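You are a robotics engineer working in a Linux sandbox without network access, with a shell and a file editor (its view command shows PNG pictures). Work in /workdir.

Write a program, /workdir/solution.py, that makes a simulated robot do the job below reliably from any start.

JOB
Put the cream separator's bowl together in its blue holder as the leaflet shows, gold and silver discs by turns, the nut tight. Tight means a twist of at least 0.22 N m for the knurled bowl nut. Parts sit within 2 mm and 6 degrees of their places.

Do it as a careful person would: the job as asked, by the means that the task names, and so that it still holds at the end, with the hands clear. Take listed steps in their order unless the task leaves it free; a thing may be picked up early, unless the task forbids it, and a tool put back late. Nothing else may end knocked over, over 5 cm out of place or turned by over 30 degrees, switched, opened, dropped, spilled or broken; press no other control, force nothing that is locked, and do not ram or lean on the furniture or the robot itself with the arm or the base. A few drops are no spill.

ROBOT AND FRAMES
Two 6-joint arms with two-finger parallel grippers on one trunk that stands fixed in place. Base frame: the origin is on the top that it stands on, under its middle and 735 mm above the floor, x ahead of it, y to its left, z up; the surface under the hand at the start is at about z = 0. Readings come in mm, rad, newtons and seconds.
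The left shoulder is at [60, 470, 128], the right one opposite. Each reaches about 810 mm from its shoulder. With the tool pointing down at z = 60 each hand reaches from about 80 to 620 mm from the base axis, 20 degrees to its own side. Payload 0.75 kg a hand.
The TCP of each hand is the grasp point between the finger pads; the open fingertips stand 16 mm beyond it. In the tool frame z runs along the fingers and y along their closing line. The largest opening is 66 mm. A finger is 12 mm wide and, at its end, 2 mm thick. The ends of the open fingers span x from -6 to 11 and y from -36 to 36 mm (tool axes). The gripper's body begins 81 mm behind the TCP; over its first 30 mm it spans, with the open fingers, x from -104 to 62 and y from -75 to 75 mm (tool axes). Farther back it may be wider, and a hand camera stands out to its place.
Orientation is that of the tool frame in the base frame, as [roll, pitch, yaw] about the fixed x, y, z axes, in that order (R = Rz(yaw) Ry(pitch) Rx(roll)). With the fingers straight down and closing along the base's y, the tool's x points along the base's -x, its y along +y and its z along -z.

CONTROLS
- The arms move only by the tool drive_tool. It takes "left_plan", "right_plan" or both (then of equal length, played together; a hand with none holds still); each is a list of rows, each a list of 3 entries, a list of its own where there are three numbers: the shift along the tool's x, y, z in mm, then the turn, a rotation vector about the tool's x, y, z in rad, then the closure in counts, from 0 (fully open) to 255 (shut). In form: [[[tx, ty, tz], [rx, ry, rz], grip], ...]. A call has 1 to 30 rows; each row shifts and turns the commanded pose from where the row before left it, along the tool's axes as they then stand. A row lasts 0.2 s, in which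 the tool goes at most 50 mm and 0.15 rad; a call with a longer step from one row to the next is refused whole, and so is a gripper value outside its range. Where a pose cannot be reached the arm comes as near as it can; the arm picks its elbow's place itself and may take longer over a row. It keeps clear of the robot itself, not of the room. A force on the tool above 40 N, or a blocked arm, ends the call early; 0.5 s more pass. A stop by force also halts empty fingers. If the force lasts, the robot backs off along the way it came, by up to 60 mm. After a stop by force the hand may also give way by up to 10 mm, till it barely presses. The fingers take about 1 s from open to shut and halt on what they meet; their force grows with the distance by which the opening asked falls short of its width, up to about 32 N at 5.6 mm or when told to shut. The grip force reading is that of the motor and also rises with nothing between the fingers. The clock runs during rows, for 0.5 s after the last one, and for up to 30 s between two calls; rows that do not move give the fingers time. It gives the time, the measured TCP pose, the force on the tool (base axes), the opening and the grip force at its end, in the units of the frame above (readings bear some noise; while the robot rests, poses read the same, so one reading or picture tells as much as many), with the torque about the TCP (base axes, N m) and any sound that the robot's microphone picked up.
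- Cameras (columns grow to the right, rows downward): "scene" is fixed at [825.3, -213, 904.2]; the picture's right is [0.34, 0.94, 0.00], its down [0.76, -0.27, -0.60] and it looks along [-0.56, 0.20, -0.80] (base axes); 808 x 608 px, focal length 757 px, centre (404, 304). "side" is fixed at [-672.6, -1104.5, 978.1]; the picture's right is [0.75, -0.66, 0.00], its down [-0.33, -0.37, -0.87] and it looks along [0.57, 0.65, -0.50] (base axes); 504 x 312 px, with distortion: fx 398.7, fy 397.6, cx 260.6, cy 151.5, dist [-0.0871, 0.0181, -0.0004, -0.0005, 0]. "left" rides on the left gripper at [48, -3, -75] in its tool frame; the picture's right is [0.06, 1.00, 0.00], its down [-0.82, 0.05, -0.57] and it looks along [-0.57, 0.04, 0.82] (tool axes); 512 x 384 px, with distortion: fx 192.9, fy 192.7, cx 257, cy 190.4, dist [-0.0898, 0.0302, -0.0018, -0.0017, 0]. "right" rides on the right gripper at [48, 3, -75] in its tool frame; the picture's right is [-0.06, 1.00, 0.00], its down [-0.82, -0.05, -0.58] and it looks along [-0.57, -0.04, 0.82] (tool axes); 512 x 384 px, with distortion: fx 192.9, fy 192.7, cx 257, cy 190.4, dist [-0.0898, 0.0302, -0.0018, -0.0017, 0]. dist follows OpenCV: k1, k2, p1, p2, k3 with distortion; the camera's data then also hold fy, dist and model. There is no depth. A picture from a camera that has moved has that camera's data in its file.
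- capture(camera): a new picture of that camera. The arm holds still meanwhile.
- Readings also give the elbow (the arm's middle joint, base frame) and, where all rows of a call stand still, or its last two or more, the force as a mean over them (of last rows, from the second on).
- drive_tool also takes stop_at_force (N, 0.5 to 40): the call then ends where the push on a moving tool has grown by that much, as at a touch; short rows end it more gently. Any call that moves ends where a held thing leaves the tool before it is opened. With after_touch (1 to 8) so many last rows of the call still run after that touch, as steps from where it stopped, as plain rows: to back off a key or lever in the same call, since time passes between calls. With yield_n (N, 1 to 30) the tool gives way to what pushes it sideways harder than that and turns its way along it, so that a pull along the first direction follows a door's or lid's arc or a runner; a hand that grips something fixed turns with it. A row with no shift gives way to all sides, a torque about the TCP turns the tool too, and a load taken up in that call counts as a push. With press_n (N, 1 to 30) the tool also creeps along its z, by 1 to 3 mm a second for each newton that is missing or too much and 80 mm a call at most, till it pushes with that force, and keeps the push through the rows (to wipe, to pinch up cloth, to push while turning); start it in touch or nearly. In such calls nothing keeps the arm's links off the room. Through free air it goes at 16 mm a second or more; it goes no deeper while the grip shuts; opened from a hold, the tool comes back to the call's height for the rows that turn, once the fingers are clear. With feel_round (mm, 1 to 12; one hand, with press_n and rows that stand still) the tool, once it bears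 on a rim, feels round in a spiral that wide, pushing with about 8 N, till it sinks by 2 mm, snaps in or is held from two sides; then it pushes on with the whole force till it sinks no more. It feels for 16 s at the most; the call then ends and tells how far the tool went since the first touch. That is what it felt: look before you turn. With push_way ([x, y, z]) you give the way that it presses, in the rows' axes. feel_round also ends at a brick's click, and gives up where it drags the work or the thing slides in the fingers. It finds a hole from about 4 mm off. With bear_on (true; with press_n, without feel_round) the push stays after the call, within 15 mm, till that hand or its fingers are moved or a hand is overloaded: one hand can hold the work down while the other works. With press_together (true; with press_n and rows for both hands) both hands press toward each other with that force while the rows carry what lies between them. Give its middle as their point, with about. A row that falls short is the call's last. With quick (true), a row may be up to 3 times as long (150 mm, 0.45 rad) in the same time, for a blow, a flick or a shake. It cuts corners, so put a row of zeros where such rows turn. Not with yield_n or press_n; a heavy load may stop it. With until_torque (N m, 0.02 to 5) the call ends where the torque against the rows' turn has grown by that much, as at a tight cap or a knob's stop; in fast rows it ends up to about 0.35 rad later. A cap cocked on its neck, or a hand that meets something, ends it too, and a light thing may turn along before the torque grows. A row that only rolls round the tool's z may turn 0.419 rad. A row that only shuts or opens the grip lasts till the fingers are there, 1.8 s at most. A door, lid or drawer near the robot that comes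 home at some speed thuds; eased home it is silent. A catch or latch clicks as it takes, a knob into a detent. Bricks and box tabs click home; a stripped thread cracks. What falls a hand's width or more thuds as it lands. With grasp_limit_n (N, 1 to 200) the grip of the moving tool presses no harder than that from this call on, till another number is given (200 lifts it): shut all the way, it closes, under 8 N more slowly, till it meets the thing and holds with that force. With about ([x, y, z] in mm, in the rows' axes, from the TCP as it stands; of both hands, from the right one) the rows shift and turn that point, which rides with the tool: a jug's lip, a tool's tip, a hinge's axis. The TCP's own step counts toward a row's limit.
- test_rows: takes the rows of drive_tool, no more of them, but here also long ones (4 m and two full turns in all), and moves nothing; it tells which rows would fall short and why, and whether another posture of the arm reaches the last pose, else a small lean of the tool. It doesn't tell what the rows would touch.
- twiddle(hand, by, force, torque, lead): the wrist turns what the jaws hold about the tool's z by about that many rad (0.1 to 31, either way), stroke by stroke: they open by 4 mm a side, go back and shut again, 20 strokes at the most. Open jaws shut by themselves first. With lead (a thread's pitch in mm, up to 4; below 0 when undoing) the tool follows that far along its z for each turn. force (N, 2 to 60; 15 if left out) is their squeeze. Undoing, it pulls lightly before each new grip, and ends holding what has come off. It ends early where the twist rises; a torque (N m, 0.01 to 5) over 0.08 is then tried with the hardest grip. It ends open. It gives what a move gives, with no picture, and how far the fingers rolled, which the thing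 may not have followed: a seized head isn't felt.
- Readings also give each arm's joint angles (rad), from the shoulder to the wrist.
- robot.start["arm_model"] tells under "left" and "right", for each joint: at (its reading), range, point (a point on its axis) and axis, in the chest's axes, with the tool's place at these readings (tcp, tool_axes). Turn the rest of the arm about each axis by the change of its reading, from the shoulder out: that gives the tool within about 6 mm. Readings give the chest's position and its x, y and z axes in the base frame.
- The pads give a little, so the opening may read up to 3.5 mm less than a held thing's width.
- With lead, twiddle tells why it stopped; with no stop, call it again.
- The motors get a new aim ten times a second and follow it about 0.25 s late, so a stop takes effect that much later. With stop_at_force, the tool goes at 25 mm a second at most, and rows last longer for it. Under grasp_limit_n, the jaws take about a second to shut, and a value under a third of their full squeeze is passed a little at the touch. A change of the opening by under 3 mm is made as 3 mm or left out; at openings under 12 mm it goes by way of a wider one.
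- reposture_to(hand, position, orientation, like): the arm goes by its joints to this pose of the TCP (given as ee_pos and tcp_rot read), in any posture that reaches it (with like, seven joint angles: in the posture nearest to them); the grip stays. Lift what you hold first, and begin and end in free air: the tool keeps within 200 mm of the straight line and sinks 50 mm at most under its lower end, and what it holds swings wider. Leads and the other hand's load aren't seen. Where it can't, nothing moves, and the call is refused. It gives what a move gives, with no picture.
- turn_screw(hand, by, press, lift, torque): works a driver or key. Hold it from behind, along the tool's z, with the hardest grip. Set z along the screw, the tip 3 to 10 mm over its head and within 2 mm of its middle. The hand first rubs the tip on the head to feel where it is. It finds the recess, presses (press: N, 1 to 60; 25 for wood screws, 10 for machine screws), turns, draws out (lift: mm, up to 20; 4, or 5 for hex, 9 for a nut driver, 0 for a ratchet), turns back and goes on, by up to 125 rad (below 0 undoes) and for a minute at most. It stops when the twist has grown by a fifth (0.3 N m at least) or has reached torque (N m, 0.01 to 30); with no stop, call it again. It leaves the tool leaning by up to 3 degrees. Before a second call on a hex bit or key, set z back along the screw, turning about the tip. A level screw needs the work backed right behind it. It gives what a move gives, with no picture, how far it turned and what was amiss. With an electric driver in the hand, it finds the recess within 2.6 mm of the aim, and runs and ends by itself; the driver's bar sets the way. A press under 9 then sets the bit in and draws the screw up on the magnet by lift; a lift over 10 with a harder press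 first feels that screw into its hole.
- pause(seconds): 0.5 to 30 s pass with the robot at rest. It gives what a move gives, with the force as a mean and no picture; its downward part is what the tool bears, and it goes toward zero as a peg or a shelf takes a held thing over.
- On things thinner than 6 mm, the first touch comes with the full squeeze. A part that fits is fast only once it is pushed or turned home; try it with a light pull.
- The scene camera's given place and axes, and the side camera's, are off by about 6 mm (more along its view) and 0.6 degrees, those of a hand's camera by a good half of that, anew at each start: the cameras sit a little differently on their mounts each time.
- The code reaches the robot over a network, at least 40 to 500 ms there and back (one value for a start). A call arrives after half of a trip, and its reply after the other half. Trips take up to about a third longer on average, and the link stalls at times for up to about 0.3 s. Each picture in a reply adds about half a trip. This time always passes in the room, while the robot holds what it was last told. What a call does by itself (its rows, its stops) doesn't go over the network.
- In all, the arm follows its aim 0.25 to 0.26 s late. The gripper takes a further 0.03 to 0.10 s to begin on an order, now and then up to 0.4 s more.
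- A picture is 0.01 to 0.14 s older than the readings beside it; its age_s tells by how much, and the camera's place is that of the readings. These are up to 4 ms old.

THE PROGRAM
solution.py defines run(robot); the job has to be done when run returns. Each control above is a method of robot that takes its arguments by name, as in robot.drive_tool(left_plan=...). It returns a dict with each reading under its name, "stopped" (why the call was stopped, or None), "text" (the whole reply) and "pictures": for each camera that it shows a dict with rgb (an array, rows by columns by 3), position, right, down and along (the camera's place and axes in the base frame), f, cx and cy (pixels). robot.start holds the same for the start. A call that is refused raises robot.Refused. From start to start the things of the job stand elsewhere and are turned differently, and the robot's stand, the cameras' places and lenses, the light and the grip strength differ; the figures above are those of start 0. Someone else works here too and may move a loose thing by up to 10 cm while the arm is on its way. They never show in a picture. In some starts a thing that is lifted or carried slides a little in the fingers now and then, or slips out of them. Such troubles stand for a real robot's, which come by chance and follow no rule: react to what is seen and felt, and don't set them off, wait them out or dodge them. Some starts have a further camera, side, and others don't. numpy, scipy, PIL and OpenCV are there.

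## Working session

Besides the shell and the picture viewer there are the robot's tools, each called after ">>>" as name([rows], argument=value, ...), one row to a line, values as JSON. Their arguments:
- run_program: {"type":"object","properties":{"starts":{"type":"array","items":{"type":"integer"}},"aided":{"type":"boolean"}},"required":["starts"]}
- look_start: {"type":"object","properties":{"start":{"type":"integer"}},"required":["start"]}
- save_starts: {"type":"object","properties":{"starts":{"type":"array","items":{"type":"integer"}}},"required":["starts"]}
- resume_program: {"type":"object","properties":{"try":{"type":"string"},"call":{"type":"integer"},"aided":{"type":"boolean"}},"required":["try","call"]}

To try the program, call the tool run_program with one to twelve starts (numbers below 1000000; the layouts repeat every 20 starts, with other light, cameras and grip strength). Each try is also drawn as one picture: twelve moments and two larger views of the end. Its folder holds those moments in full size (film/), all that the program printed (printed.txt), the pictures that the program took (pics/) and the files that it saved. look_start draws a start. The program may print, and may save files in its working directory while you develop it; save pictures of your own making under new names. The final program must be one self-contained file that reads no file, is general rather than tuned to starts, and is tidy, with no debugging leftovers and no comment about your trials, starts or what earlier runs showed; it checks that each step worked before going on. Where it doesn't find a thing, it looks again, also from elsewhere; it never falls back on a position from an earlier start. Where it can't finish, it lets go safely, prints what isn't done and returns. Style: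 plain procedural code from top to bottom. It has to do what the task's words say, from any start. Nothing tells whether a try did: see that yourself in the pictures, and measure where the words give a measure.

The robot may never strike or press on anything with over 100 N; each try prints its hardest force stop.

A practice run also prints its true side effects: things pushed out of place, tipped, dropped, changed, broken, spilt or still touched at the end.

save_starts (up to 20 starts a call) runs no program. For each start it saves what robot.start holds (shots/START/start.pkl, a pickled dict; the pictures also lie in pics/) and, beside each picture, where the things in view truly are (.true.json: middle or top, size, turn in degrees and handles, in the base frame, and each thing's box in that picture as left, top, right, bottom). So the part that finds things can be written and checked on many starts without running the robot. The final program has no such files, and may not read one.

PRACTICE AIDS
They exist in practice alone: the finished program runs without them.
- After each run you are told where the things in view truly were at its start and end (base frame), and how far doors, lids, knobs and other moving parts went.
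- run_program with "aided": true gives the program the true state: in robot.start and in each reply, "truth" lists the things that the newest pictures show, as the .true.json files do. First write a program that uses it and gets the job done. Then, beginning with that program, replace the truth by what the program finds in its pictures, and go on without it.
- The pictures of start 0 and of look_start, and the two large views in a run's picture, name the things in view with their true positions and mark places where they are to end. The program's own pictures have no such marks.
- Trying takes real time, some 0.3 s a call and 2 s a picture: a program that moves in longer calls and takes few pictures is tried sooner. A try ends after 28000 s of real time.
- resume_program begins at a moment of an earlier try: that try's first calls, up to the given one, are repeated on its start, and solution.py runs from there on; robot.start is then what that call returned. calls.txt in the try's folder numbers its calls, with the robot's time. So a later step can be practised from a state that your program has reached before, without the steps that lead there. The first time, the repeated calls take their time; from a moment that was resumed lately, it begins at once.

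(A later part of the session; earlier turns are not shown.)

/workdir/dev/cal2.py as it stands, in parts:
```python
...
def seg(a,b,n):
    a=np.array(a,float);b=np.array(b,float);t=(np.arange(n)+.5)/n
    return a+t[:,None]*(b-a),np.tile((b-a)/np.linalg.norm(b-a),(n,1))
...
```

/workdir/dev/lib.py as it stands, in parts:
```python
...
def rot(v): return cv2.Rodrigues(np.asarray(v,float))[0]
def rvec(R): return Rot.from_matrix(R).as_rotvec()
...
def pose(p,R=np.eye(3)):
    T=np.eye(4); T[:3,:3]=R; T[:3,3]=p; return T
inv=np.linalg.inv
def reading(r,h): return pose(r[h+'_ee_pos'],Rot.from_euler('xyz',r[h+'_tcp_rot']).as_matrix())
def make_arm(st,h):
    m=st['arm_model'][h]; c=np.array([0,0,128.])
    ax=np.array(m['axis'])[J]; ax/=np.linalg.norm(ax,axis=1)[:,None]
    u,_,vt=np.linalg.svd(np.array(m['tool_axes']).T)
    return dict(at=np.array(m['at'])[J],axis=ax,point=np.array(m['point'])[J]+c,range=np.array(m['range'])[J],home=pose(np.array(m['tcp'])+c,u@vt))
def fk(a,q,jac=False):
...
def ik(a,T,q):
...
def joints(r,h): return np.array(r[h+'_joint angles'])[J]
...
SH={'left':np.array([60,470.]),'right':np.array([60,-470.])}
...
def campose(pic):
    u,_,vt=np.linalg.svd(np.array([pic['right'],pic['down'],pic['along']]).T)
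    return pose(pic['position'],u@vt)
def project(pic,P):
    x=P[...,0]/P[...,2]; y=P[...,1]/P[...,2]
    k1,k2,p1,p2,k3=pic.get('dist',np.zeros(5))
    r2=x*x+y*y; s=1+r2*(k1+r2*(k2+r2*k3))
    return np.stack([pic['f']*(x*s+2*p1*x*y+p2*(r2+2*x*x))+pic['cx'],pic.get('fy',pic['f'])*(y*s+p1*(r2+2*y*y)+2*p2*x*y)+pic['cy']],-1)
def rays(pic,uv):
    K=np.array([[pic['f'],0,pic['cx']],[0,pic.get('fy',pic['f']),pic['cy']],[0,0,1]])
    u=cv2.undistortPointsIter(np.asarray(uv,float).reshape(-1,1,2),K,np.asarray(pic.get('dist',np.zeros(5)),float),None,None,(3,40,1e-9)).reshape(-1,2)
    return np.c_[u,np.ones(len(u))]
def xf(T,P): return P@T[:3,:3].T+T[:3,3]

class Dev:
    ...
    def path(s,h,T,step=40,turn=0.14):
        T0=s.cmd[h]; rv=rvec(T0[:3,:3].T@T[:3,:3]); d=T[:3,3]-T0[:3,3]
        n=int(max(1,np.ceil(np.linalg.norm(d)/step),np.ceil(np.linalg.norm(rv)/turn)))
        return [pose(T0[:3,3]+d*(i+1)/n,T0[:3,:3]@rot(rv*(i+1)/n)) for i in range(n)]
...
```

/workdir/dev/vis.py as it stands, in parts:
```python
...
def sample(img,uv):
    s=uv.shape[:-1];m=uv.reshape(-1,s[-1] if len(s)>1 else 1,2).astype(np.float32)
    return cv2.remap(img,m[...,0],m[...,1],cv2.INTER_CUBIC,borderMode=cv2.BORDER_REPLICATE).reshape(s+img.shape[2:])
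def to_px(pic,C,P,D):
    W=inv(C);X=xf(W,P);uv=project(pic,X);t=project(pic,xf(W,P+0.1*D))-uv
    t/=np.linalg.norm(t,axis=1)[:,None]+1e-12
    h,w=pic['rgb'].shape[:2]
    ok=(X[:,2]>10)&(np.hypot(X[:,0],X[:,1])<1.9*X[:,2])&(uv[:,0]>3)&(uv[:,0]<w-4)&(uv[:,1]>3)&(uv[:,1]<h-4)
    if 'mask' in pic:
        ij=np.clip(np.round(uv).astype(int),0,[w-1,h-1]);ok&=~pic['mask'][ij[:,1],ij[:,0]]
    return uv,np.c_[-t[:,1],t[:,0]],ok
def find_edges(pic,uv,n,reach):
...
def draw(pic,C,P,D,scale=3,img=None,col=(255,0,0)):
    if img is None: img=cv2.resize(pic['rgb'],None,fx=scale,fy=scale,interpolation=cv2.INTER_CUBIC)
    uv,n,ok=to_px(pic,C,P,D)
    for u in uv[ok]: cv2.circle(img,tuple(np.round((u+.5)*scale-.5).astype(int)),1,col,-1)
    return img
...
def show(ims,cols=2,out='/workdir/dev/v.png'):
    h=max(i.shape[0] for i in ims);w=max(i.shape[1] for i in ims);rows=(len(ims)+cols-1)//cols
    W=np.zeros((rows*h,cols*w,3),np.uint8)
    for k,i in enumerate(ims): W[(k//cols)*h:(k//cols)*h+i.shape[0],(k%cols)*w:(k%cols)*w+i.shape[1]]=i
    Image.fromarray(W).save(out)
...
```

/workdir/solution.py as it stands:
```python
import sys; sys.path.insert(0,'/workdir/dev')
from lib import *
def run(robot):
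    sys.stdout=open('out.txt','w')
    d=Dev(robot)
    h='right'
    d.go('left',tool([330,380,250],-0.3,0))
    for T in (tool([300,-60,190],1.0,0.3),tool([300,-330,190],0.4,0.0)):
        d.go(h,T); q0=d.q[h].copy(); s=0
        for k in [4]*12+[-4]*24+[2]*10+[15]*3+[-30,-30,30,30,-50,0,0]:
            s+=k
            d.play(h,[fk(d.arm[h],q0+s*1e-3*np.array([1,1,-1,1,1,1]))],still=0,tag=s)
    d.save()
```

```bash
cd /workdir; python3 - <<'EOF'
import sys; sys.path.insert(0,'dev')
from lib import *
L=pickle.load(open('runs/005_start3/log.pkl','rb'))
a=make_arm(L[0]['r'],'right')
M=[e for e in L if e['kind']=='move' and e['h']=='right']
for e in M[:50]:
    qj=joints(e['r'],'right');T=reading(e['r'],'right');F=fk(a,qj);C=e['path'][-1]
    print(e['tag'],' '.join('%3.0f'%v for v in 1000*(e['qc']-qj)*[1,1,-1,1,1,1]),'| read-fk',' '.join('%4.1f'%v for v in T[:3,3]-F[:3,3]),' '.join('%3.0f'%v for v in 1000*rvec(T[:3,:3]@F[:3,:3].T)),'| cmd-read',' '.join('%4.1f'%v for v in C[:3,3]-T[:3,3]),' '.join('%3.0f'%v for v in 1000*rvec(C[:3,:3]@T[:3,:3].T)),e['r']['right_ft_force'])
EOF
```

```text
None   3 -14  -2   2  -2  -8 | read-fk  0.8 -0.2  0.3   0  -2  -0 | cmd-read -2.9  0.2  5.7  11  -5  11 [4.6, 8.3, 1.2]
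4   0  -8   5   6   8  -4 | read-fk -0.3 -0.2 -0.3  -2  -0   2 | cmd-read -1.2 -0.2  5.3   8   2   2 [3.5, 3.7, -0.1]
8   3  -4   9   7   3   0 | read-fk -0.0  0.0 -0.1   1   1   0 | cmd-read -1.8  2.3  5.0  11   1   2 [-0.6, -1.3, -2.8]
12   3  -0  10   6   0   1 | read-fk -0.2  0.2  0.1   1  -0  -1 | cmd-read -1.0  2.9  3.4  10   1   2 [-2.8, -5.6, -2.9]
16   4   4  10   6   2   1 | read-fk -0.5  0.1 -0.1  -1   0   1 | cmd-read -1.2  3.1  1.5   7   3   1 [-3.7, -7.6, -2.4]
20   2   8  14  10   6   0 | read-fk -0.2 -0.2  0.2  -2  -1  -0 | cmd-read -1.2  3.6  0.5   6  10   1 [-3.0, -6.5, -1.7]
24   3   7  11  11   3   1 | read-fk -0.4  0.1 -0.7  -0   1  -0 | cmd-read -1.7  3.4  1.0   6   9   1 [-3.8, -7.3, -2.6]
28   3   4   8  10  -2   3 | read-fk  0.3 -0.0  0.1   2  -0  -2 | cmd-read -2.1  3.6  0.8   8   7   1 [-2.6, -6.5, -2.0]
32   4   6  11   8   1   3 | read-fk  0.2 -0.2  0.4  -1  -1   0 | cmd-read -2.0  4.0  0.5   8   7   0 [-3.5, -8.2, -2.9]
36   3  10  13  11   3   4 | read-fk -0.2  0.3 -0.2  -1   2  -1 | cmd-read -1.6  3.8 -0.2   6   9  -1 [-2.8, -6.6, -1.7]
40   1   7   8  11  -2   3 | read-fk  0.6 -0.0 -0.3  -0  -1  -1 | cmd-read -1.7  3.3 -0.2   8  10  -2 [-3.9, -7.0, -2.8]
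44   4   4   3   3  -6   3 | read-fk -0.5  0.1 -0.0   1   0   2 | cmd-read -0.9  2.8 -0.6   5   1  -1 [-3.6, -7.8, -2.4]
48   4   8   7   5   3   4 | read-fk -0.3 -0.0 -0.1  -1  -1   1 | cmd-read -1.7  2.5 -1.5  -1   8  -1 [-1.9, -5.1, 0.5]
44   0   4   3   1   2   0 | read-fk -0.3  0.3  0.1  -0   0   2 | cmd-read  0.2  0.2 -1.1  -3   2  -2 [0.1, 1.9, 1.8]
40  -4  -0  -1   4   0  -4 | read-fk -0.2  0.1 -0.1   1   1   1 | cmd-read  1.1 -1.0 -0.3  -1   3  -2 [2.2, 3.3, 0.7]
36  -8  -4  -5   2  -2  -8 | read-fk -0.1 -0.3 -0.4  -1   2  -0 | cmd-read  2.7 -2.2  0.6   2  -2  -0 [0.0, 0.7, 1.1]
32  -8  -8  -9   3  -8  -9 | read-fk -0.1  0.0 -0.3  -1   0  -1 | cmd-read  2.5 -2.4  1.3   7  -3   2 [-0.9, 0.3, -0.6]
28  -7 -12  -4   6   0  -9 | read-fk -0.1  0.5  0.3   1   0   1 | cmd-read  1.3 -3.0  4.0   8  -1  -0 [3.9, 8.1, 1.8]
24  -9 -16  -8   4  -4 -12 | read-fk  0.0  0.3 -0.0   1   1   2 | cmd-read  2.1 -3.8  5.0  10  -6   1 [3.3, 7.2, 2.7]
20 -10 -20 -10   5  -8 -12 | read-fk  0.4  0.1  0.3   3  -1  -2 | cmd-read  2.1 -3.6  6.1  14  -6   3 [5.3, 10.1, 1.7]
16 -12 -17  -5   8  -3 -14 | read-fk  0.4  0.3  0.1   0   0  -1 | cmd-read  2.5 -3.7  6.3  14  -4   2 [4.2, 8.6, 0.7]
12  -7 -19  -8   4  -5 -11 | read-fk -0.4  0.0 -0.3  -1   1  -0 | cmd-read  1.7 -3.0  6.8  15  -8   4 [5.0, 9.9, 0.8]
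8 -10 -16  -6   7  -4 -15 | read-fk -0.2  0.3 -0.5  -1   2  -1 | cmd-read  2.4 -3.4  6.2  14  -6   5 [3.7, 9.4, 1.3]
4  -8 -20  -9   3  -8 -12 | read-fk  0.1  0.2  0.4   2   0  -0 | cmd-read  1.8 -3.4  6.3  14  -9   4 [3.6, 8.1, 1.2]
0 -11 -17  -6   2  -2  -6 | read-fk  0.6 -0.1  0.4  -0  -1  -2 | cmd-read  2.6 -4.1  5.6  11  -5  -3 [2.7, 8.5, 1.6]
-4  -6 -20 -10  -2  -6  -3 | read-fk  0.3 -0.1 -0.5  -1  -0   1 | cmd-read  1.3 -3.5  6.7  13 -10  -4 [3.8, 8.8, 1.2]
-8  -8 -15  -1  -0   1  -5 | read-fk  0.3  0.0 -0.0  -0   1  -1 | cmd-read  2.3 -3.2  6.6  10  -9  -2 [4.7, 8.4, 1.9]
-12  -7 -10   7   1   6  -6 | read-fk -0.2  0.5  0.3   1  -1   1 | cmd-read  2.7 -2.4  6.5   7  -5  -3 [4.9, 7.9, 2.5]
-16  -7 -12   3   2   3  -6 | read-fk -0.5  0.2 -0.5  -0   1   2 | cmd-read  2.6 -2.4  7.0  10  -7  -3 [3.0, 6.1, 0.7]
-20  -6 -13   2   2  -1  -3 | read-fk -0.1  0.2  0.7   2  -1  -1 | cmd-read  2.0 -1.7  6.1  12  -6  -3 [4.7, 8.1, 1.9]
-24 -10 -13  -0  -1  -1  -7 | read-fk  0.2 -0.2 -0.3  -2   0  -1 | cmd-read  3.5 -3.0  6.4  12 -10  -3 [2.9, 7.1, -0.1]
-28 -11  -9   5  -1   4  -9 | read-fk  0.4 -0.3 -0.1  -2  -1  -2 | cmd-read  3.9 -2.9  5.9   8  -7  -0 [3.5, 7.7, 0.6]
-32 -10 -13   2  -0   1 -10 | read-fk -0.0  0.2  0.2   1   1  -1 | cmd-read  3.6 -3.4  6.5   9 -10   1 [3.6, 6.7, -1.3]
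-36 -10 -13  -2   1  -3 -12 | read-fk -0.4  0.2 -0.4  -2   1   2 | cmd-read  3.7 -3.4  5.9  11 -10  -0 [4.2, 8.6, 1.5]
-40 -12  -9   5   3   4 -14 | read-fk  0.0 -0.3  0.1  -1   0  -1 | cmd-read  4.1 -2.9  5.6   7  -6   1 [4.6, 7.9, 1.5]
-44 -13 -13   3   2   0 -17 | read-fk -0.1  0.2  0.9   1  -0   0 | cmd-read  4.7 -3.6  6.2   9 -10   3 [2.9, 6.7, 0.6]
-48 -10  -8   7  -0   4 -14 | read-fk -0.1  0.0  0.5   1  -0   0 | cmd-read  4.0 -2.6  5.5   5  -9   3 [4.5, 8.7, 1.4]
-46  -8  -4   9   2   6 -12 | read-fk  0.1  0.1 -0.4  -1   1   0 | cmd-read  3.0 -1.6  5.0   5  -6   2 [3.9, 7.3, 0.0]
-44  -6  -2  11   4  -2 -10 | read-fk  0.1  0.1 -0.2  -2  -0  -0 | cmd-read  3.0  0.9  5.2  14  -7   4 [-1.4, -2.9, -3.3]
-42  -4  -0  13   6   0  -8 | read-fk  0.2  0.2  0.1  -0  -1  -0 | cmd-read  1.9  1.7  4.5  12  -2   3 [-1.0, -1.7, -2.9]
-40  -2   2  14   8   2  -6 | read-fk  0.0  0.1 -0.1  -0   0   2 | cmd-read  1.0  2.4  3.9  11   0   1 [1.1, -2.0, -1.5]
-38  -2   4   5   5  -6  -5 | read-fk -0.2 -0.1 -0.4  -1   1  -0 | cmd-read  1.5  2.1  0.6   8  -2   3 [-3.2, -6.2, -2.9]
-36  -1   6   7   7  -6  -3 | read-fk -0.1  0.3  0.1   1   0  -1 | cmd-read  0.9  2.7 -0.1   8   2   2 [-2.9, -5.9, -1.5]
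-34  -1   8   7   9  -2  -3 | read-fk -0.2 -0.2 -0.6  -1   1  -1 | cmd-read  0.4  2.8 -0.7   6   5   2 [-1.7, -5.6, -1.8]
-32  -3  10   9  11   0  -5 | read-fk -0.1 -0.1 -0.4  -1   1  -1 | cmd-read  0.9  2.5 -1.2   5   8   1 [-2.7, -5.7, -2.1]
-30  -1  12  11   6   9  -3 | read-fk  0.1 -0.1 -0.7  -1   0  -0 | cmd-read  0.1  1.6 -1.7  -6   9   1 [0.7, 1.0, 2.6]
-28   1  10  13   4   4  -2 | read-fk -0.1 -0.2 -0.1  -1   2   0 | cmd-read  0.4  3.0 -0.2   1   2   2 [-3.9, -7.2, -3.3]
-13  -1  10  20   7  10  -3 | read-fk -0.2  0.0  0.5   1  -2   1 | cmd-read  1.0  3.0  1.2   2   7  -0 [-4.3, -7.3, -2.6]
2  -3   9  17  13   7  -2 | read-fk -0.4  0.2  0.1   1  -1   0 | cmd-read  1.0  2.7  1.1   6  11  -3 [-3.2, -7.2, -3.2]
17  -1  12  18   7   5   2 | read-fk -0.1  0.3  0.1   0  -2   1 | cmd-read  1.1  3.3  0.3   4   8  -4 [-3.6, -7.4, -2.7]
```

```bash
cd /workdir; python3 - <<'EOF'
import sys; sys.path.insert(0,'dev')
from vis import *
L=pickle.load(open('runs/004_start9/log.pkl','rb'))
P=[e for e in L if e['kind']=='pic']
S=[e for e in P if e['tag']=='finger' and e['c']=='right']
g=lambda im:(255*(im/255.)**0.6).astype(np.uint8)
show([cv2.resize(g(S[i]['pic']['rgb'][100:,60:460]),None,fx=2.4,fy=2.4,interpolation=cv2.INTER_CUBIC) for i in (0,2,3,5)],cols=2)
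up=lambda e:cv2.resize(e['pic']['rgb'][0:210,156:356],None,fx=2.2,fy=2.2,interpolation=cv2.INTER_CUBIC)
S=[]
for n in ('milk distributor','bowl hood','knurled bowl nut','sealing ring'):
    Q=[e for e in P if e['tag']==n]; S+=[Q[1],Q[-1]]
show([up(e) for e in S],cols=4,out='dev/w.png')
import json
for s in range(20):
    print(s,[(t['name'],t['tilt'],t['foot_top_z']) for t in json.load(open(f'shots/{s}/pics/000_scene.true.json'))['things'] if t['tilt'] or (t['foot_top_z'][0]<5 and 'board' not in t['name'])],end='; ')
EOF
```

```text
0 []; 1 []; 2 []; 3 []; 4 []; 5 []; 6 [('milk distributor', 17, [-2.0, 74.0])]; 7 [('bowl hood', 12, [-2.0, 88.0])]; 8 []; 9 []; 10 [('milk distributor', 15, [-2.0, 73.0])]; 11 [('milk distributor', 19, [-3.0, 75.0])]; 12 [('milk distributor', 19, [-2.0, 74.0])]; 13 [('milk distributor', 16, [-3.0, 73.0]), ('bowl hood', 14, [-3.0, 90.0])]; 14 []; 15 []; 16 []; 17 []; 18 []; 19 [('milk distributor', 0, [0.0, 60.0])]; 
```

View /workdir/dev/v.png

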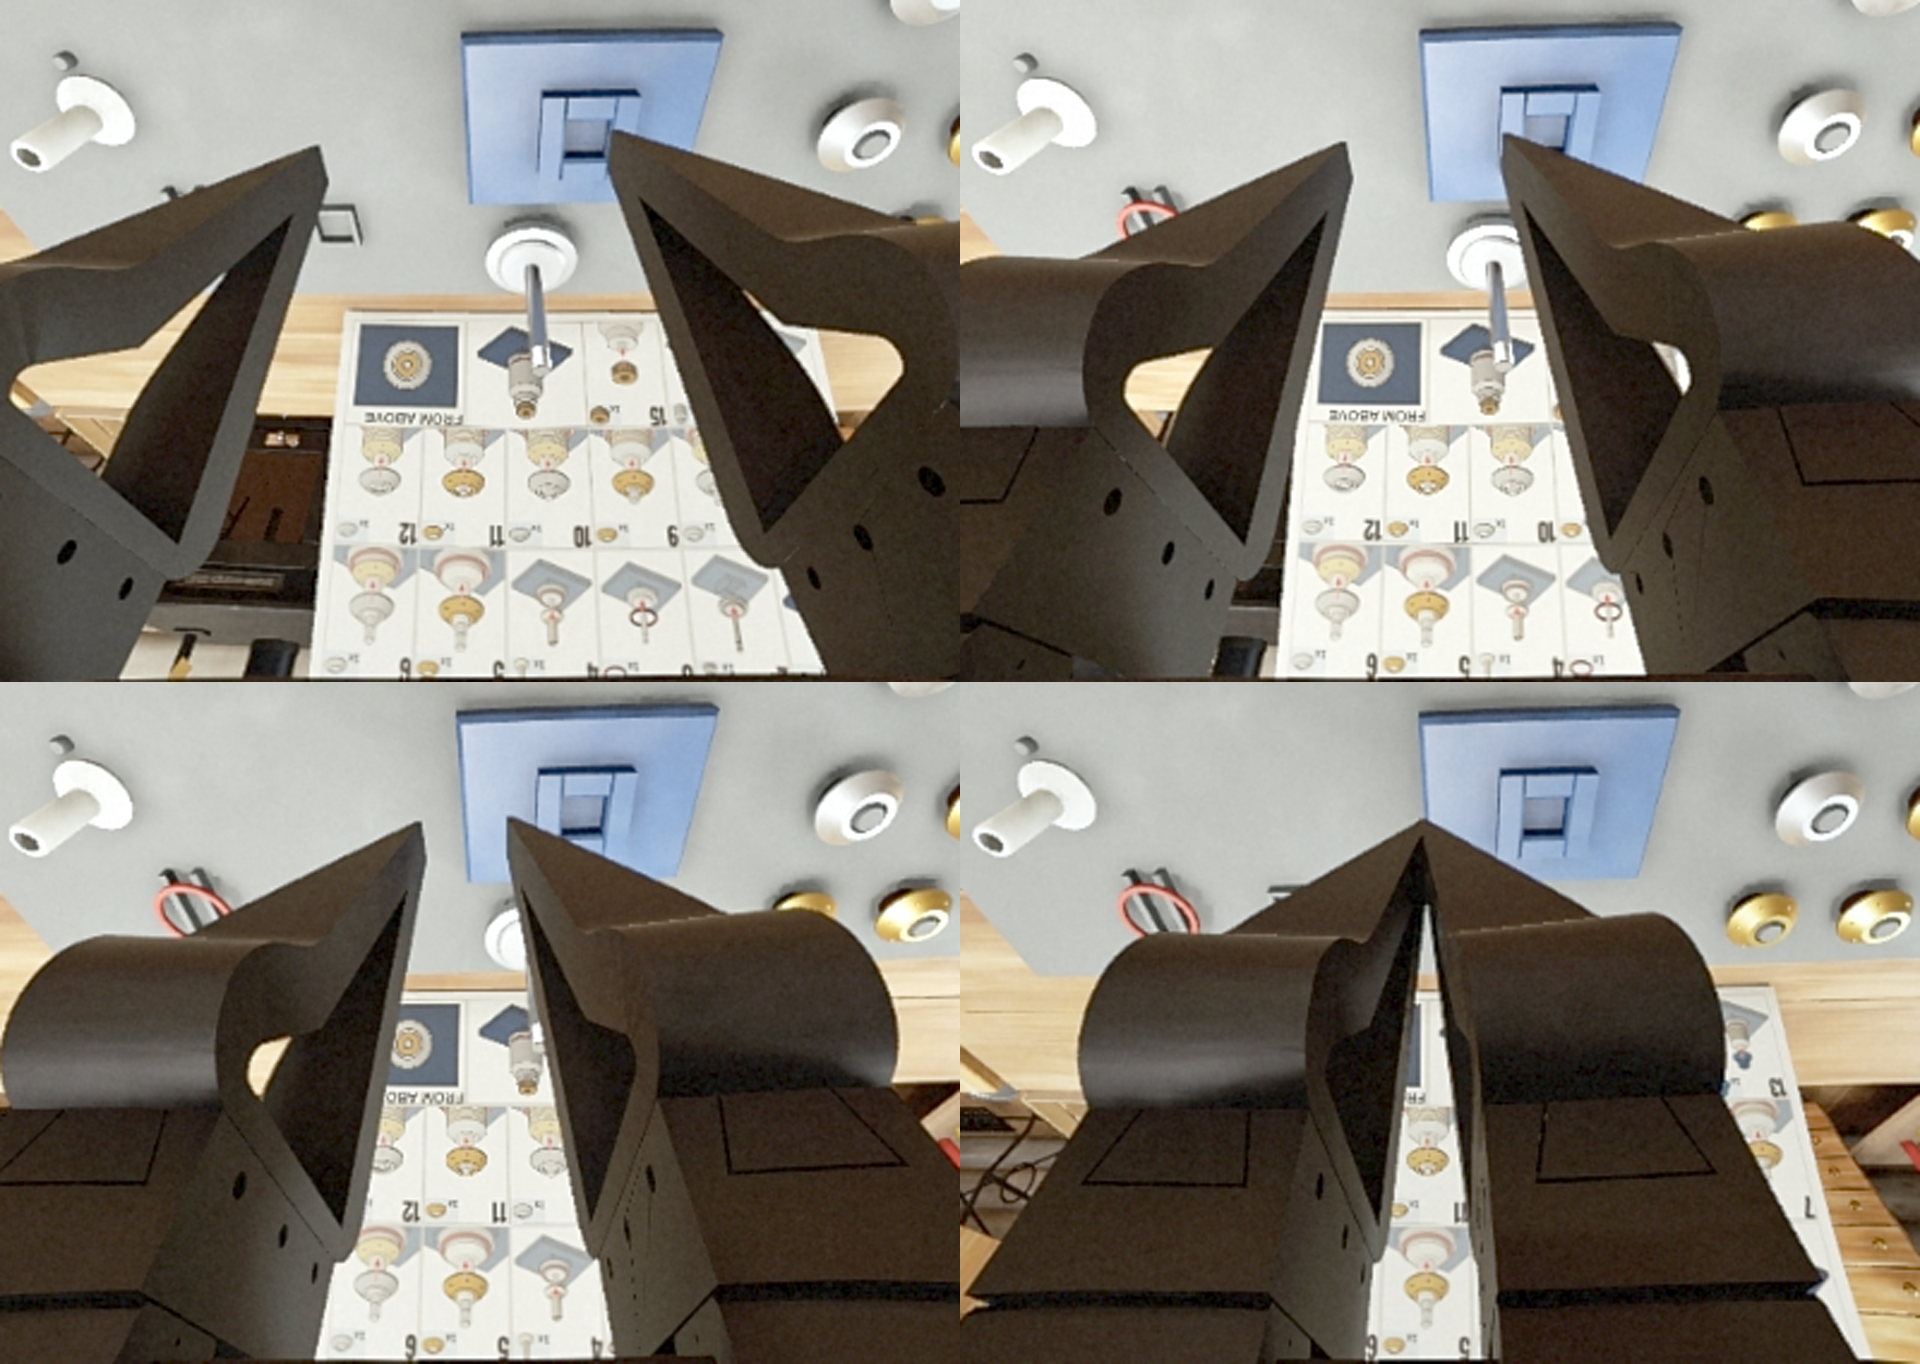

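View /workdir/dev/w.png

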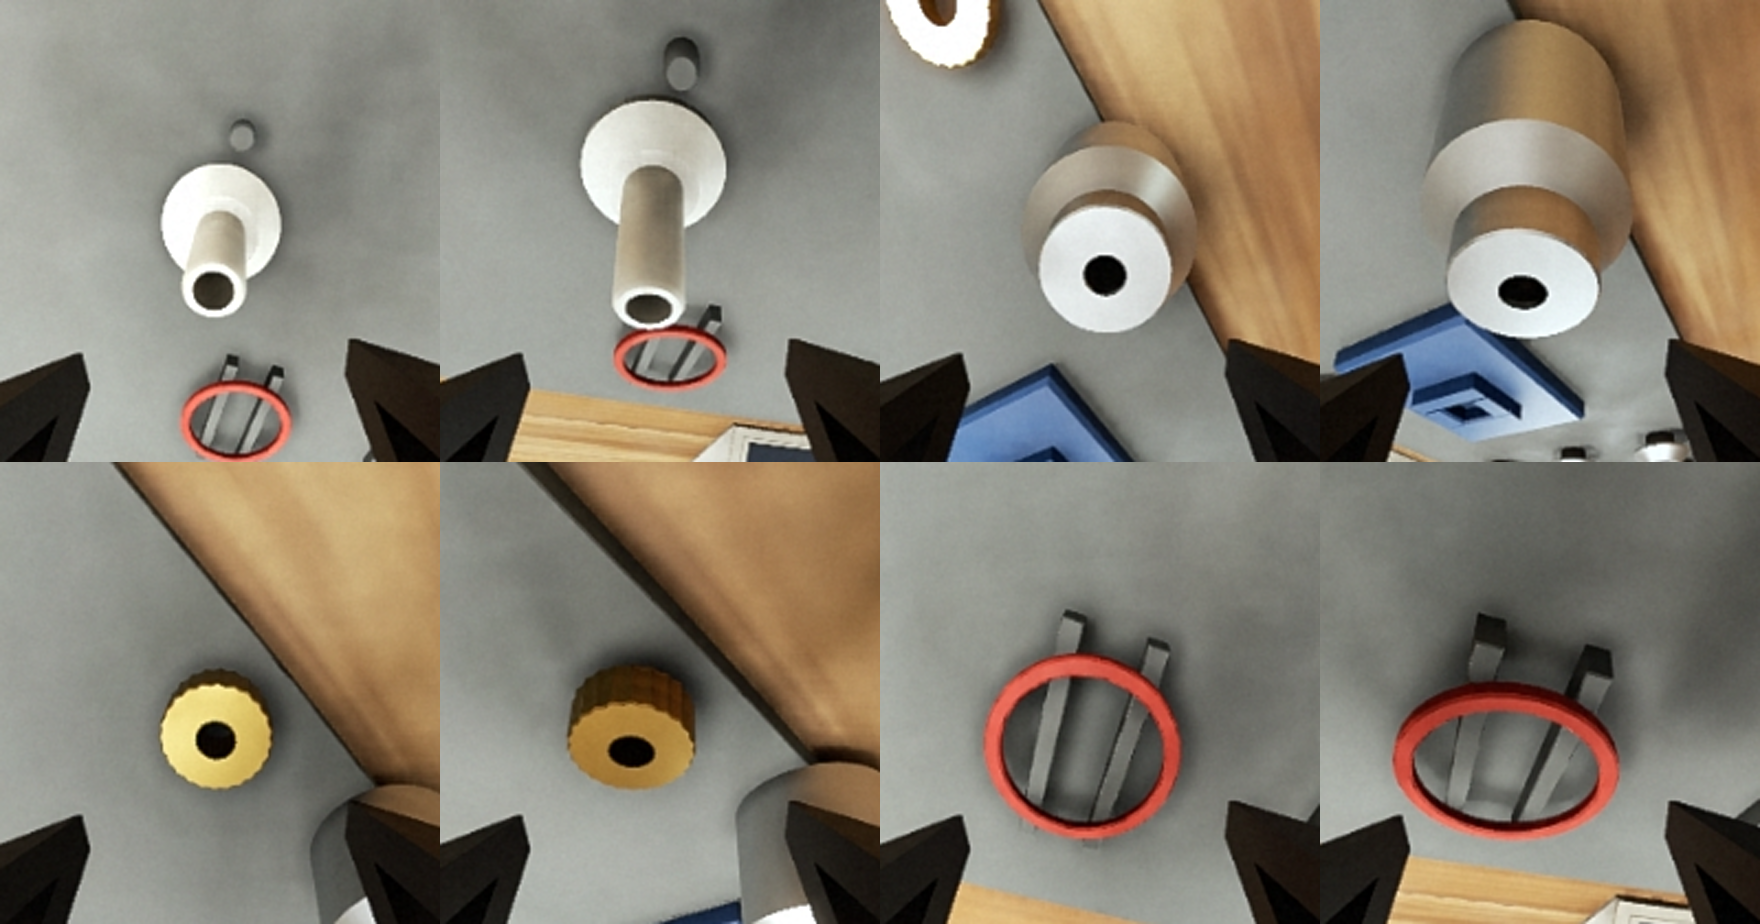

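```bash
cd /workdir; cat > dev/fing.py <<'EOF'
import sys; sys.path.insert(0,'/workdir/dev')
from vis import *
from scipy.optimize import least_squares
import warnings; warnings.simplefilter('ignore')
L=pickle.load(open('/workdir/runs/004_start9/log.pkl','rb'))
S=[e for e in L if e['kind']=='pic' and e['tag']=='finger' and e['c']=='right']
M=inv(reading(S[0]['r'],'right'))@campose(S[0]['pic'])
obs={'A':[(318,146),(613,131),(383,142),(544,133)],'B':[(328,180),(609,166),(393,178),(542,166)],'C':[(205,555),(745,555),(295,568),(640,562)]}
ws=[S[0]['r']['right_width']]*2+[S[2]['r']['right_width']]*2
def fp(p,w,s): return np.array([p[0],s*(p[1]+w/2),p[2]])
def f(x):
    Mx=M@pose(x[9:12],rot(x[12:]/200));r=[]
    for k,n in enumerate('ABC'):
        for (u,v),w,s in zip(obs[n],ws,(-1,1,-1,1)):
            r+=list(project(S[0]['pic'],xf(inv(Mx),fp(x[3*k:3*k+3],w,s)))-[u/2.4+60-.3,v/2.4+100-.3])
    return np.r_[r,x[9:12]/3,x[12:]]
r=least_squares(f,np.r_[5,0,16,-5,0,16,0,5,-50,np.zeros(6)]);print(r.x,np.abs(r.fun).max())
X=r.x[:9].reshape(3,3)
d=rays(S[0]['pic'],[(100/2.4+60,235/2.4+100)])[0];Mx=M@pose(r.x[9:12],rot(r.x[12:]/200))
for t in (50,60,70,80): print(xf(Mx,d*t))
EOF
python3 dev/fing.py
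```

```text
[  2.65   0.79  21.66  -6.16   0.37  21.3  -34.     8.89 -49.77   2.54  -0.12  -0.08  -0.12  -1.56  -1.25] 2.750345283575939
[ 19.65 -38.41 -35.01]
[ 14.06 -47.24 -27.14]
[  8.47 -56.08 -19.28]
[  2.88 -64.92 -11.41]
```

```bash
cd /workdir; cat > dev/fing2.py <<'EOF'
import sys; sys.path.insert(0,'/workdir/dev')
from vis import *
from cal2 import seg
import warnings; warnings.simplefilter('ignore')
X=np.array([[4.5,.8,17],[-4.5,.4,17],[-25,6.5,-33],[12,24,-22.]])
def pts(X,w):
    S=[]
    for s in(-1,1):
        Y=(X+[0,w/2,0])*[1,s,1]
        S+=[seg(Y[0]+.15*(Y[1]-Y[0]),Y[0]+.85*(Y[1]-Y[0]),8),seg(Y[1]+.03*(Y[2]-Y[1]),Y[2],25),seg(Y[0]+.06*(Y[3]-Y[0]),Y[3],25)]
    return np.vstack([s[0] for s in S]),np.vstack([s[1] for s in S])
groups=[]
for run in ('004_start9','004_start17'):
    L=pickle.load(open(f'/workdir/runs/{run}/log.pkl','rb'))
    for h in SH:
        S=[e for e in L if e['kind']=='pic' and e['tag']=='finger' and e['c']==h][:4]
        groups.append(dict(n=run+h,M0=inv(reading(S[0]['r'],h))@campose(S[0]['pic']),V=[(e['pic'],e['r'][h+'_width']) for e in S]))
for s in range(20):
    st=pickle.load(open(f'/workdir/shots/{s}/start.pkl','rb'))
    for h in SH: groups.append(dict(n=f'{s}{h}',M0=inv(reading(st,h))@campose(st['pictures'][h]),V=[(st['pictures'][h],66.)]))
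def dark_edge(pic,uv,n,reach): return find_edges(pic,uv,n,reach)
sig=np.r_[3,3,3,1.2,1.2,1.2]
def Mof(g,x): return g['M0']@pose(x[:3],rot(x[3:]/200))
for g in groups:
    pic,w=g['V'][0];pic['img']=cv2.GaussianBlur(80*np.log(pic['rgb'].astype(np.float32)+25),(0,0),.7)
    for pic,w in g['V']: pic['img']=cv2.GaussianBlur(80*np.log(pic['rgb'].astype(np.float32)+25),(0,0),.7)
    pic,w=g['V'][0];P,D=pts(X,w);im=pic['img'].mean(2);best=(-1e9,None)
    sgn=np.r_[np.ones(8),np.ones(25),-np.ones(25)];sgn=np.r_[sgn,-sgn]
    for dz in np.arange(-12,13,3):
        for dx in np.arange(-8,8.1,1):
            for dy in np.arange(-8,8.1,1):
                x=np.array([dx,dy,dz,0,0,0.]);uv,n,ok=to_px(pic,Mof(g,x),P,D)
                sc=np.abs((np.clip(sample(im,uv+2*n)-sample(im,uv-2*n),-60,60)*sgn).mean())
                if sc>best[0]:best=(sc,x)
    g['x']=best[1]
for it,reach in enumerate((5,4,3,3,2,2,2,2,2,2)):
    A=np.eye(12)*.01;b=np.zeros(12)
    for g in groups:
        Jc=[];Jg=[];R=[];W=[]
        for pic,w in g['V']:
            P,D=pts(X,w);uv,n,ok=to_px(pic,Mof(g,g['x']),P,D);off,gr=find_edges(pic,uv,n,reach)
            Jc.append(np.stack([((project(pic,xf(inv(Mof(g,g['x']+e)),P))-uv)*n).sum(1)/.01 for e in np.eye(6)*.01],1))
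            Jg.append(np.stack([((project(pic,xf(inv(Mof(g,g['x'])),pts(X+e.reshape(4,3),w)[0]))-uv)*n).sum(1)/.01 for e in np.eye(12)*.01],1))
            R.append(off);W.append(ok*np.clip((gr-3)/10,0,1)/(1+(off/(.3*reach))**2))
        Jc,Jg,R,W=np.vstack(Jc),np.vstack(Jg),np.concatenate(R),np.concatenate(W)
        Hc=Jc.T@(W[:,None]*Jc)+np.diag(1/sig**2);Hcg=Jc.T@(W[:,None]*Jg);bc=Jc.T@(W*R)-g['x']/sig**2
        A+=Jg.T@(W[:,None]*Jg)-Hcg.T@np.linalg.solve(Hc,Hcg);b+=Jg.T@(W*R)-Hcg.T@np.linalg.solve(Hc,bc);g['s']=(Hc,Hcg,bc);g['q']=np.mean(np.abs(R)<.6)
    dX=np.linalg.solve(A+np.eye(12)*.3,b)*(it>0);X=X+dX.reshape(4,3)
    for g in groups: Hc,Hcg,bc=g['s'];g['x']=g['x']+np.linalg.solve(Hc,bc-Hcg@dX)
print(X);xs=np.array([g['x'] for g in groups]);print(xs.mean(0),xs.std(0));print(xs[:4]);print(np.array([g['q'] for g in groups]))
print(np.array([g['M0'][:3,3] for g in groups])[4:12])
show([draw(g['V'][k][0],Mof(g,g['x']),*pts(X,g['V'][k][1]),scale=2)[240:700,140:900] for g,k in((groups[1],0),(groups[2],3),(groups[10],0),(groups[33],0))])
EOF
python3 dev/fing2.py
```

```text
[[  8.37   0.47  16.93]
 [ -1.17   0.01  15.6 ]
 [-20.13   5.31 -35.12]
 [ 16.13  19.49 -23.84]]
[ 0.49 -0.   -0.   -0.01  0.26 -0.08] [2.25 2.15 4.19 0.51 0.64 0.92]
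[[ 2.89 -1.57  8.32  0.02  0.97 -1.22]
 [ 1.93 -1.52 -7.11 -0.18 -1.04 -0.45]
 [ 0.48 -0.38 -4.89 -1.23  1.35  0.3 ]
 [ 3.91 -1.79  0.88  1.36  0.59  0.19]]
[0.99 0.99 0.98 0.94 0.97 0.94 1.   0.97 1.   0.99 0.99 1.   0.99 1.   0.99 0.98 0.79 1.   0.98 0.99 1.   0.99 1.   0.99 1.   0.96 1.   1.   1.   1.   0.99 0.97 0.99 1.   0.99 0.99 0.95 0.97 0.98
 0.95 0.99 0.99 0.99 0.91]
[[ 48.29  -2.29 -75.07]
 [ 47.83   2.8  -74.69]
 [ 48.83  -2.38 -74.9 ]
 [ 47.66   2.44 -74.5 ]
 [ 47.22  -3.53 -75.12]
 [ 48.23   3.36 -74.28]
 [ 48.24  -1.49 -75.17]
 [ 47.92   2.01 -73.98]]
```

View /workdir/dev/v.png

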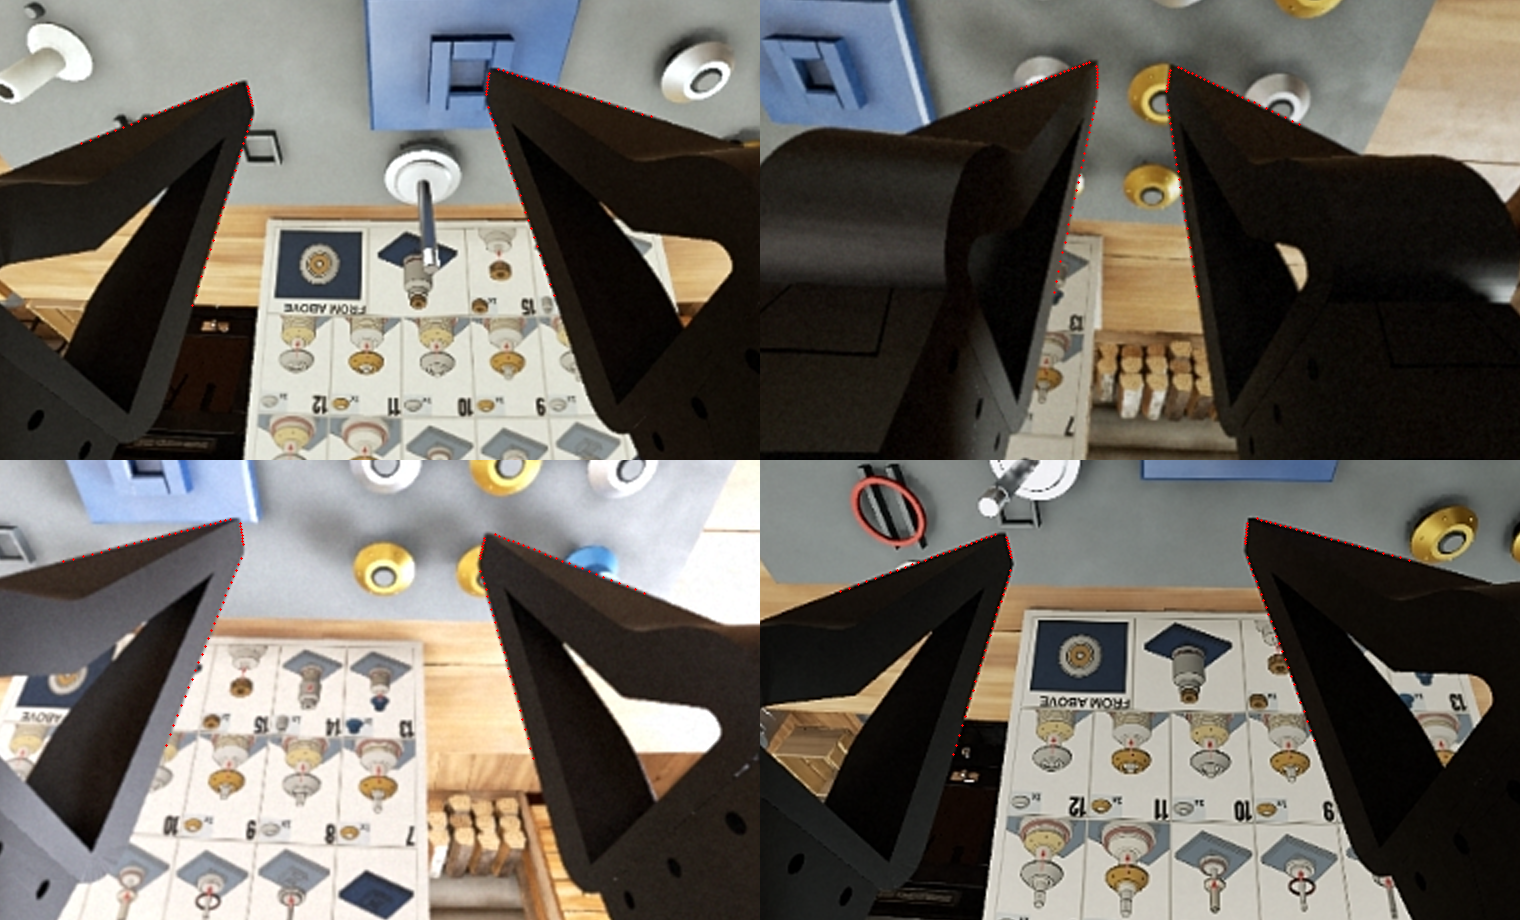

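```bash
cd /workdir
python3 - <<'EOF'
import sys; sys.path.insert(0,'dev')
from lib import *
for run in ('003_start3','003_start8','004_start9','004_start17'):
  L=pickle.load(open(f'runs/{run}/log.pkl','rb'))
  for h in SH:
    a=make_arm(L[0]['r'],h)
    P=[e for e in L if e['kind']=='pic' and e['c']==h and e['tag']!='finger']
    v=lambda D:np.r_[D[:3,3],1000*rvec(D[:3,:3])]
    M=inv(reading(P[0]['r'],h))@campose(P[0]['pic'])
    A=np.array([v(inv(reading(e['r'],h))@campose(e['pic'])@inv(M)) for e in P])
    B=np.array([v(inv(fk(a,joints(e['r'],h)))@campose(e['pic'])@inv(M)) for e in P])
    Q=np.array([1000*(ik(a,campose(e['pic'])@inv(M),joints(e['r'],h))-joints(e['r'],h)) for e in P])
    print(run,h,A.std(0),B.std(0),Q.std(0), (inv(a['home'])@campose(L[0]['r']['pictures'][h]))[:3,3],M[:3,3]-M[:3,:3]@np.zeros(3)+A.mean(0)[:3])
print(np.round(M[:3,:3],4).tolist())
EOF
```

```text
003_start3 left [0.39 0.47 0.32 0.59 0.79 0.91] [0.51 0.54 0.44 0.5  1.21 1.03] [1.47 0.72 1.65 0.73 1.4  1.82] [ 48.29  -1.52 -75.3 ] [ 49.05  -2.67 -75.39]
003_start3 right [0.25 0.21 0.33 0.75 0.88 1.9 ] [0.26 0.29 0.42 0.81 0.87 1.61] [0.59 1.12 1.23 0.89 0.7  1.68] [ 48.03   2.08 -74.17] [ 48.34   2.61 -74.61]
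003_start8 left [0.39 0.39 0.2  0.55 1.02 0.65] [0.48 0.37 0.36 0.66 1.17 0.93] [1.13 1.65 1.84 0.95 1.15 1.61] [ 49.21  -2.96 -75.13] [ 48.43  -3.89 -75.26]
003_start8 right [0.16 0.19 0.17 1.43 0.6  0.33] [0.26 0.36 0.3  1.16 0.88 0.86] [0.61 0.61 1.23 1.24 0.87 0.58] [ 47.4    2.56 -74.55] [ 47.87   2.19 -74.43]
004_start9 left [0.33 0.43 0.32 0.63 0.65 0.45] [0.41 0.52 0.42 0.85 0.95 0.75] [1.18 1.71 2.62 4.51 1.33 4.43] [ 47.68  -4.3  -75.15] [ 46.87  -3.5  -75.01]
004_start9 right [0.32 0.32 0.21 1.17 1.05 1.19] [0.41 0.4  0.32 1.26 1.45 1.06] [1.61 1.01 0.88 3.58 1.52 3.84] [ 47.74   3.3  -74.57] [ 47.67   3.13 -74.24]
004_start17 left [0.28 0.47 0.39 0.94 0.81 0.48] [0.38 0.57 0.36 0.59 1.3  0.74] [1.26 0.98 1.54 1.08 1.15 2.19] [ 46.99  -3.61 -75.15] [ 47.07  -2.6  -74.81]
004_start17 right [0.3  0.23 0.15 0.73 0.61 0.67] [0.34 0.32 0.24 0.81 0.88 0.89] [0.71 1.09 1.22 1.28 0.81 1.09] [ 48.18   3.06 -74.62] [ 47.94   3.31 -74.41]
[[-0.0595, -0.8158, -0.5753], [0.9982, -0.0485, -0.0346], [0.0003, -0.5763, 0.8172]]
```

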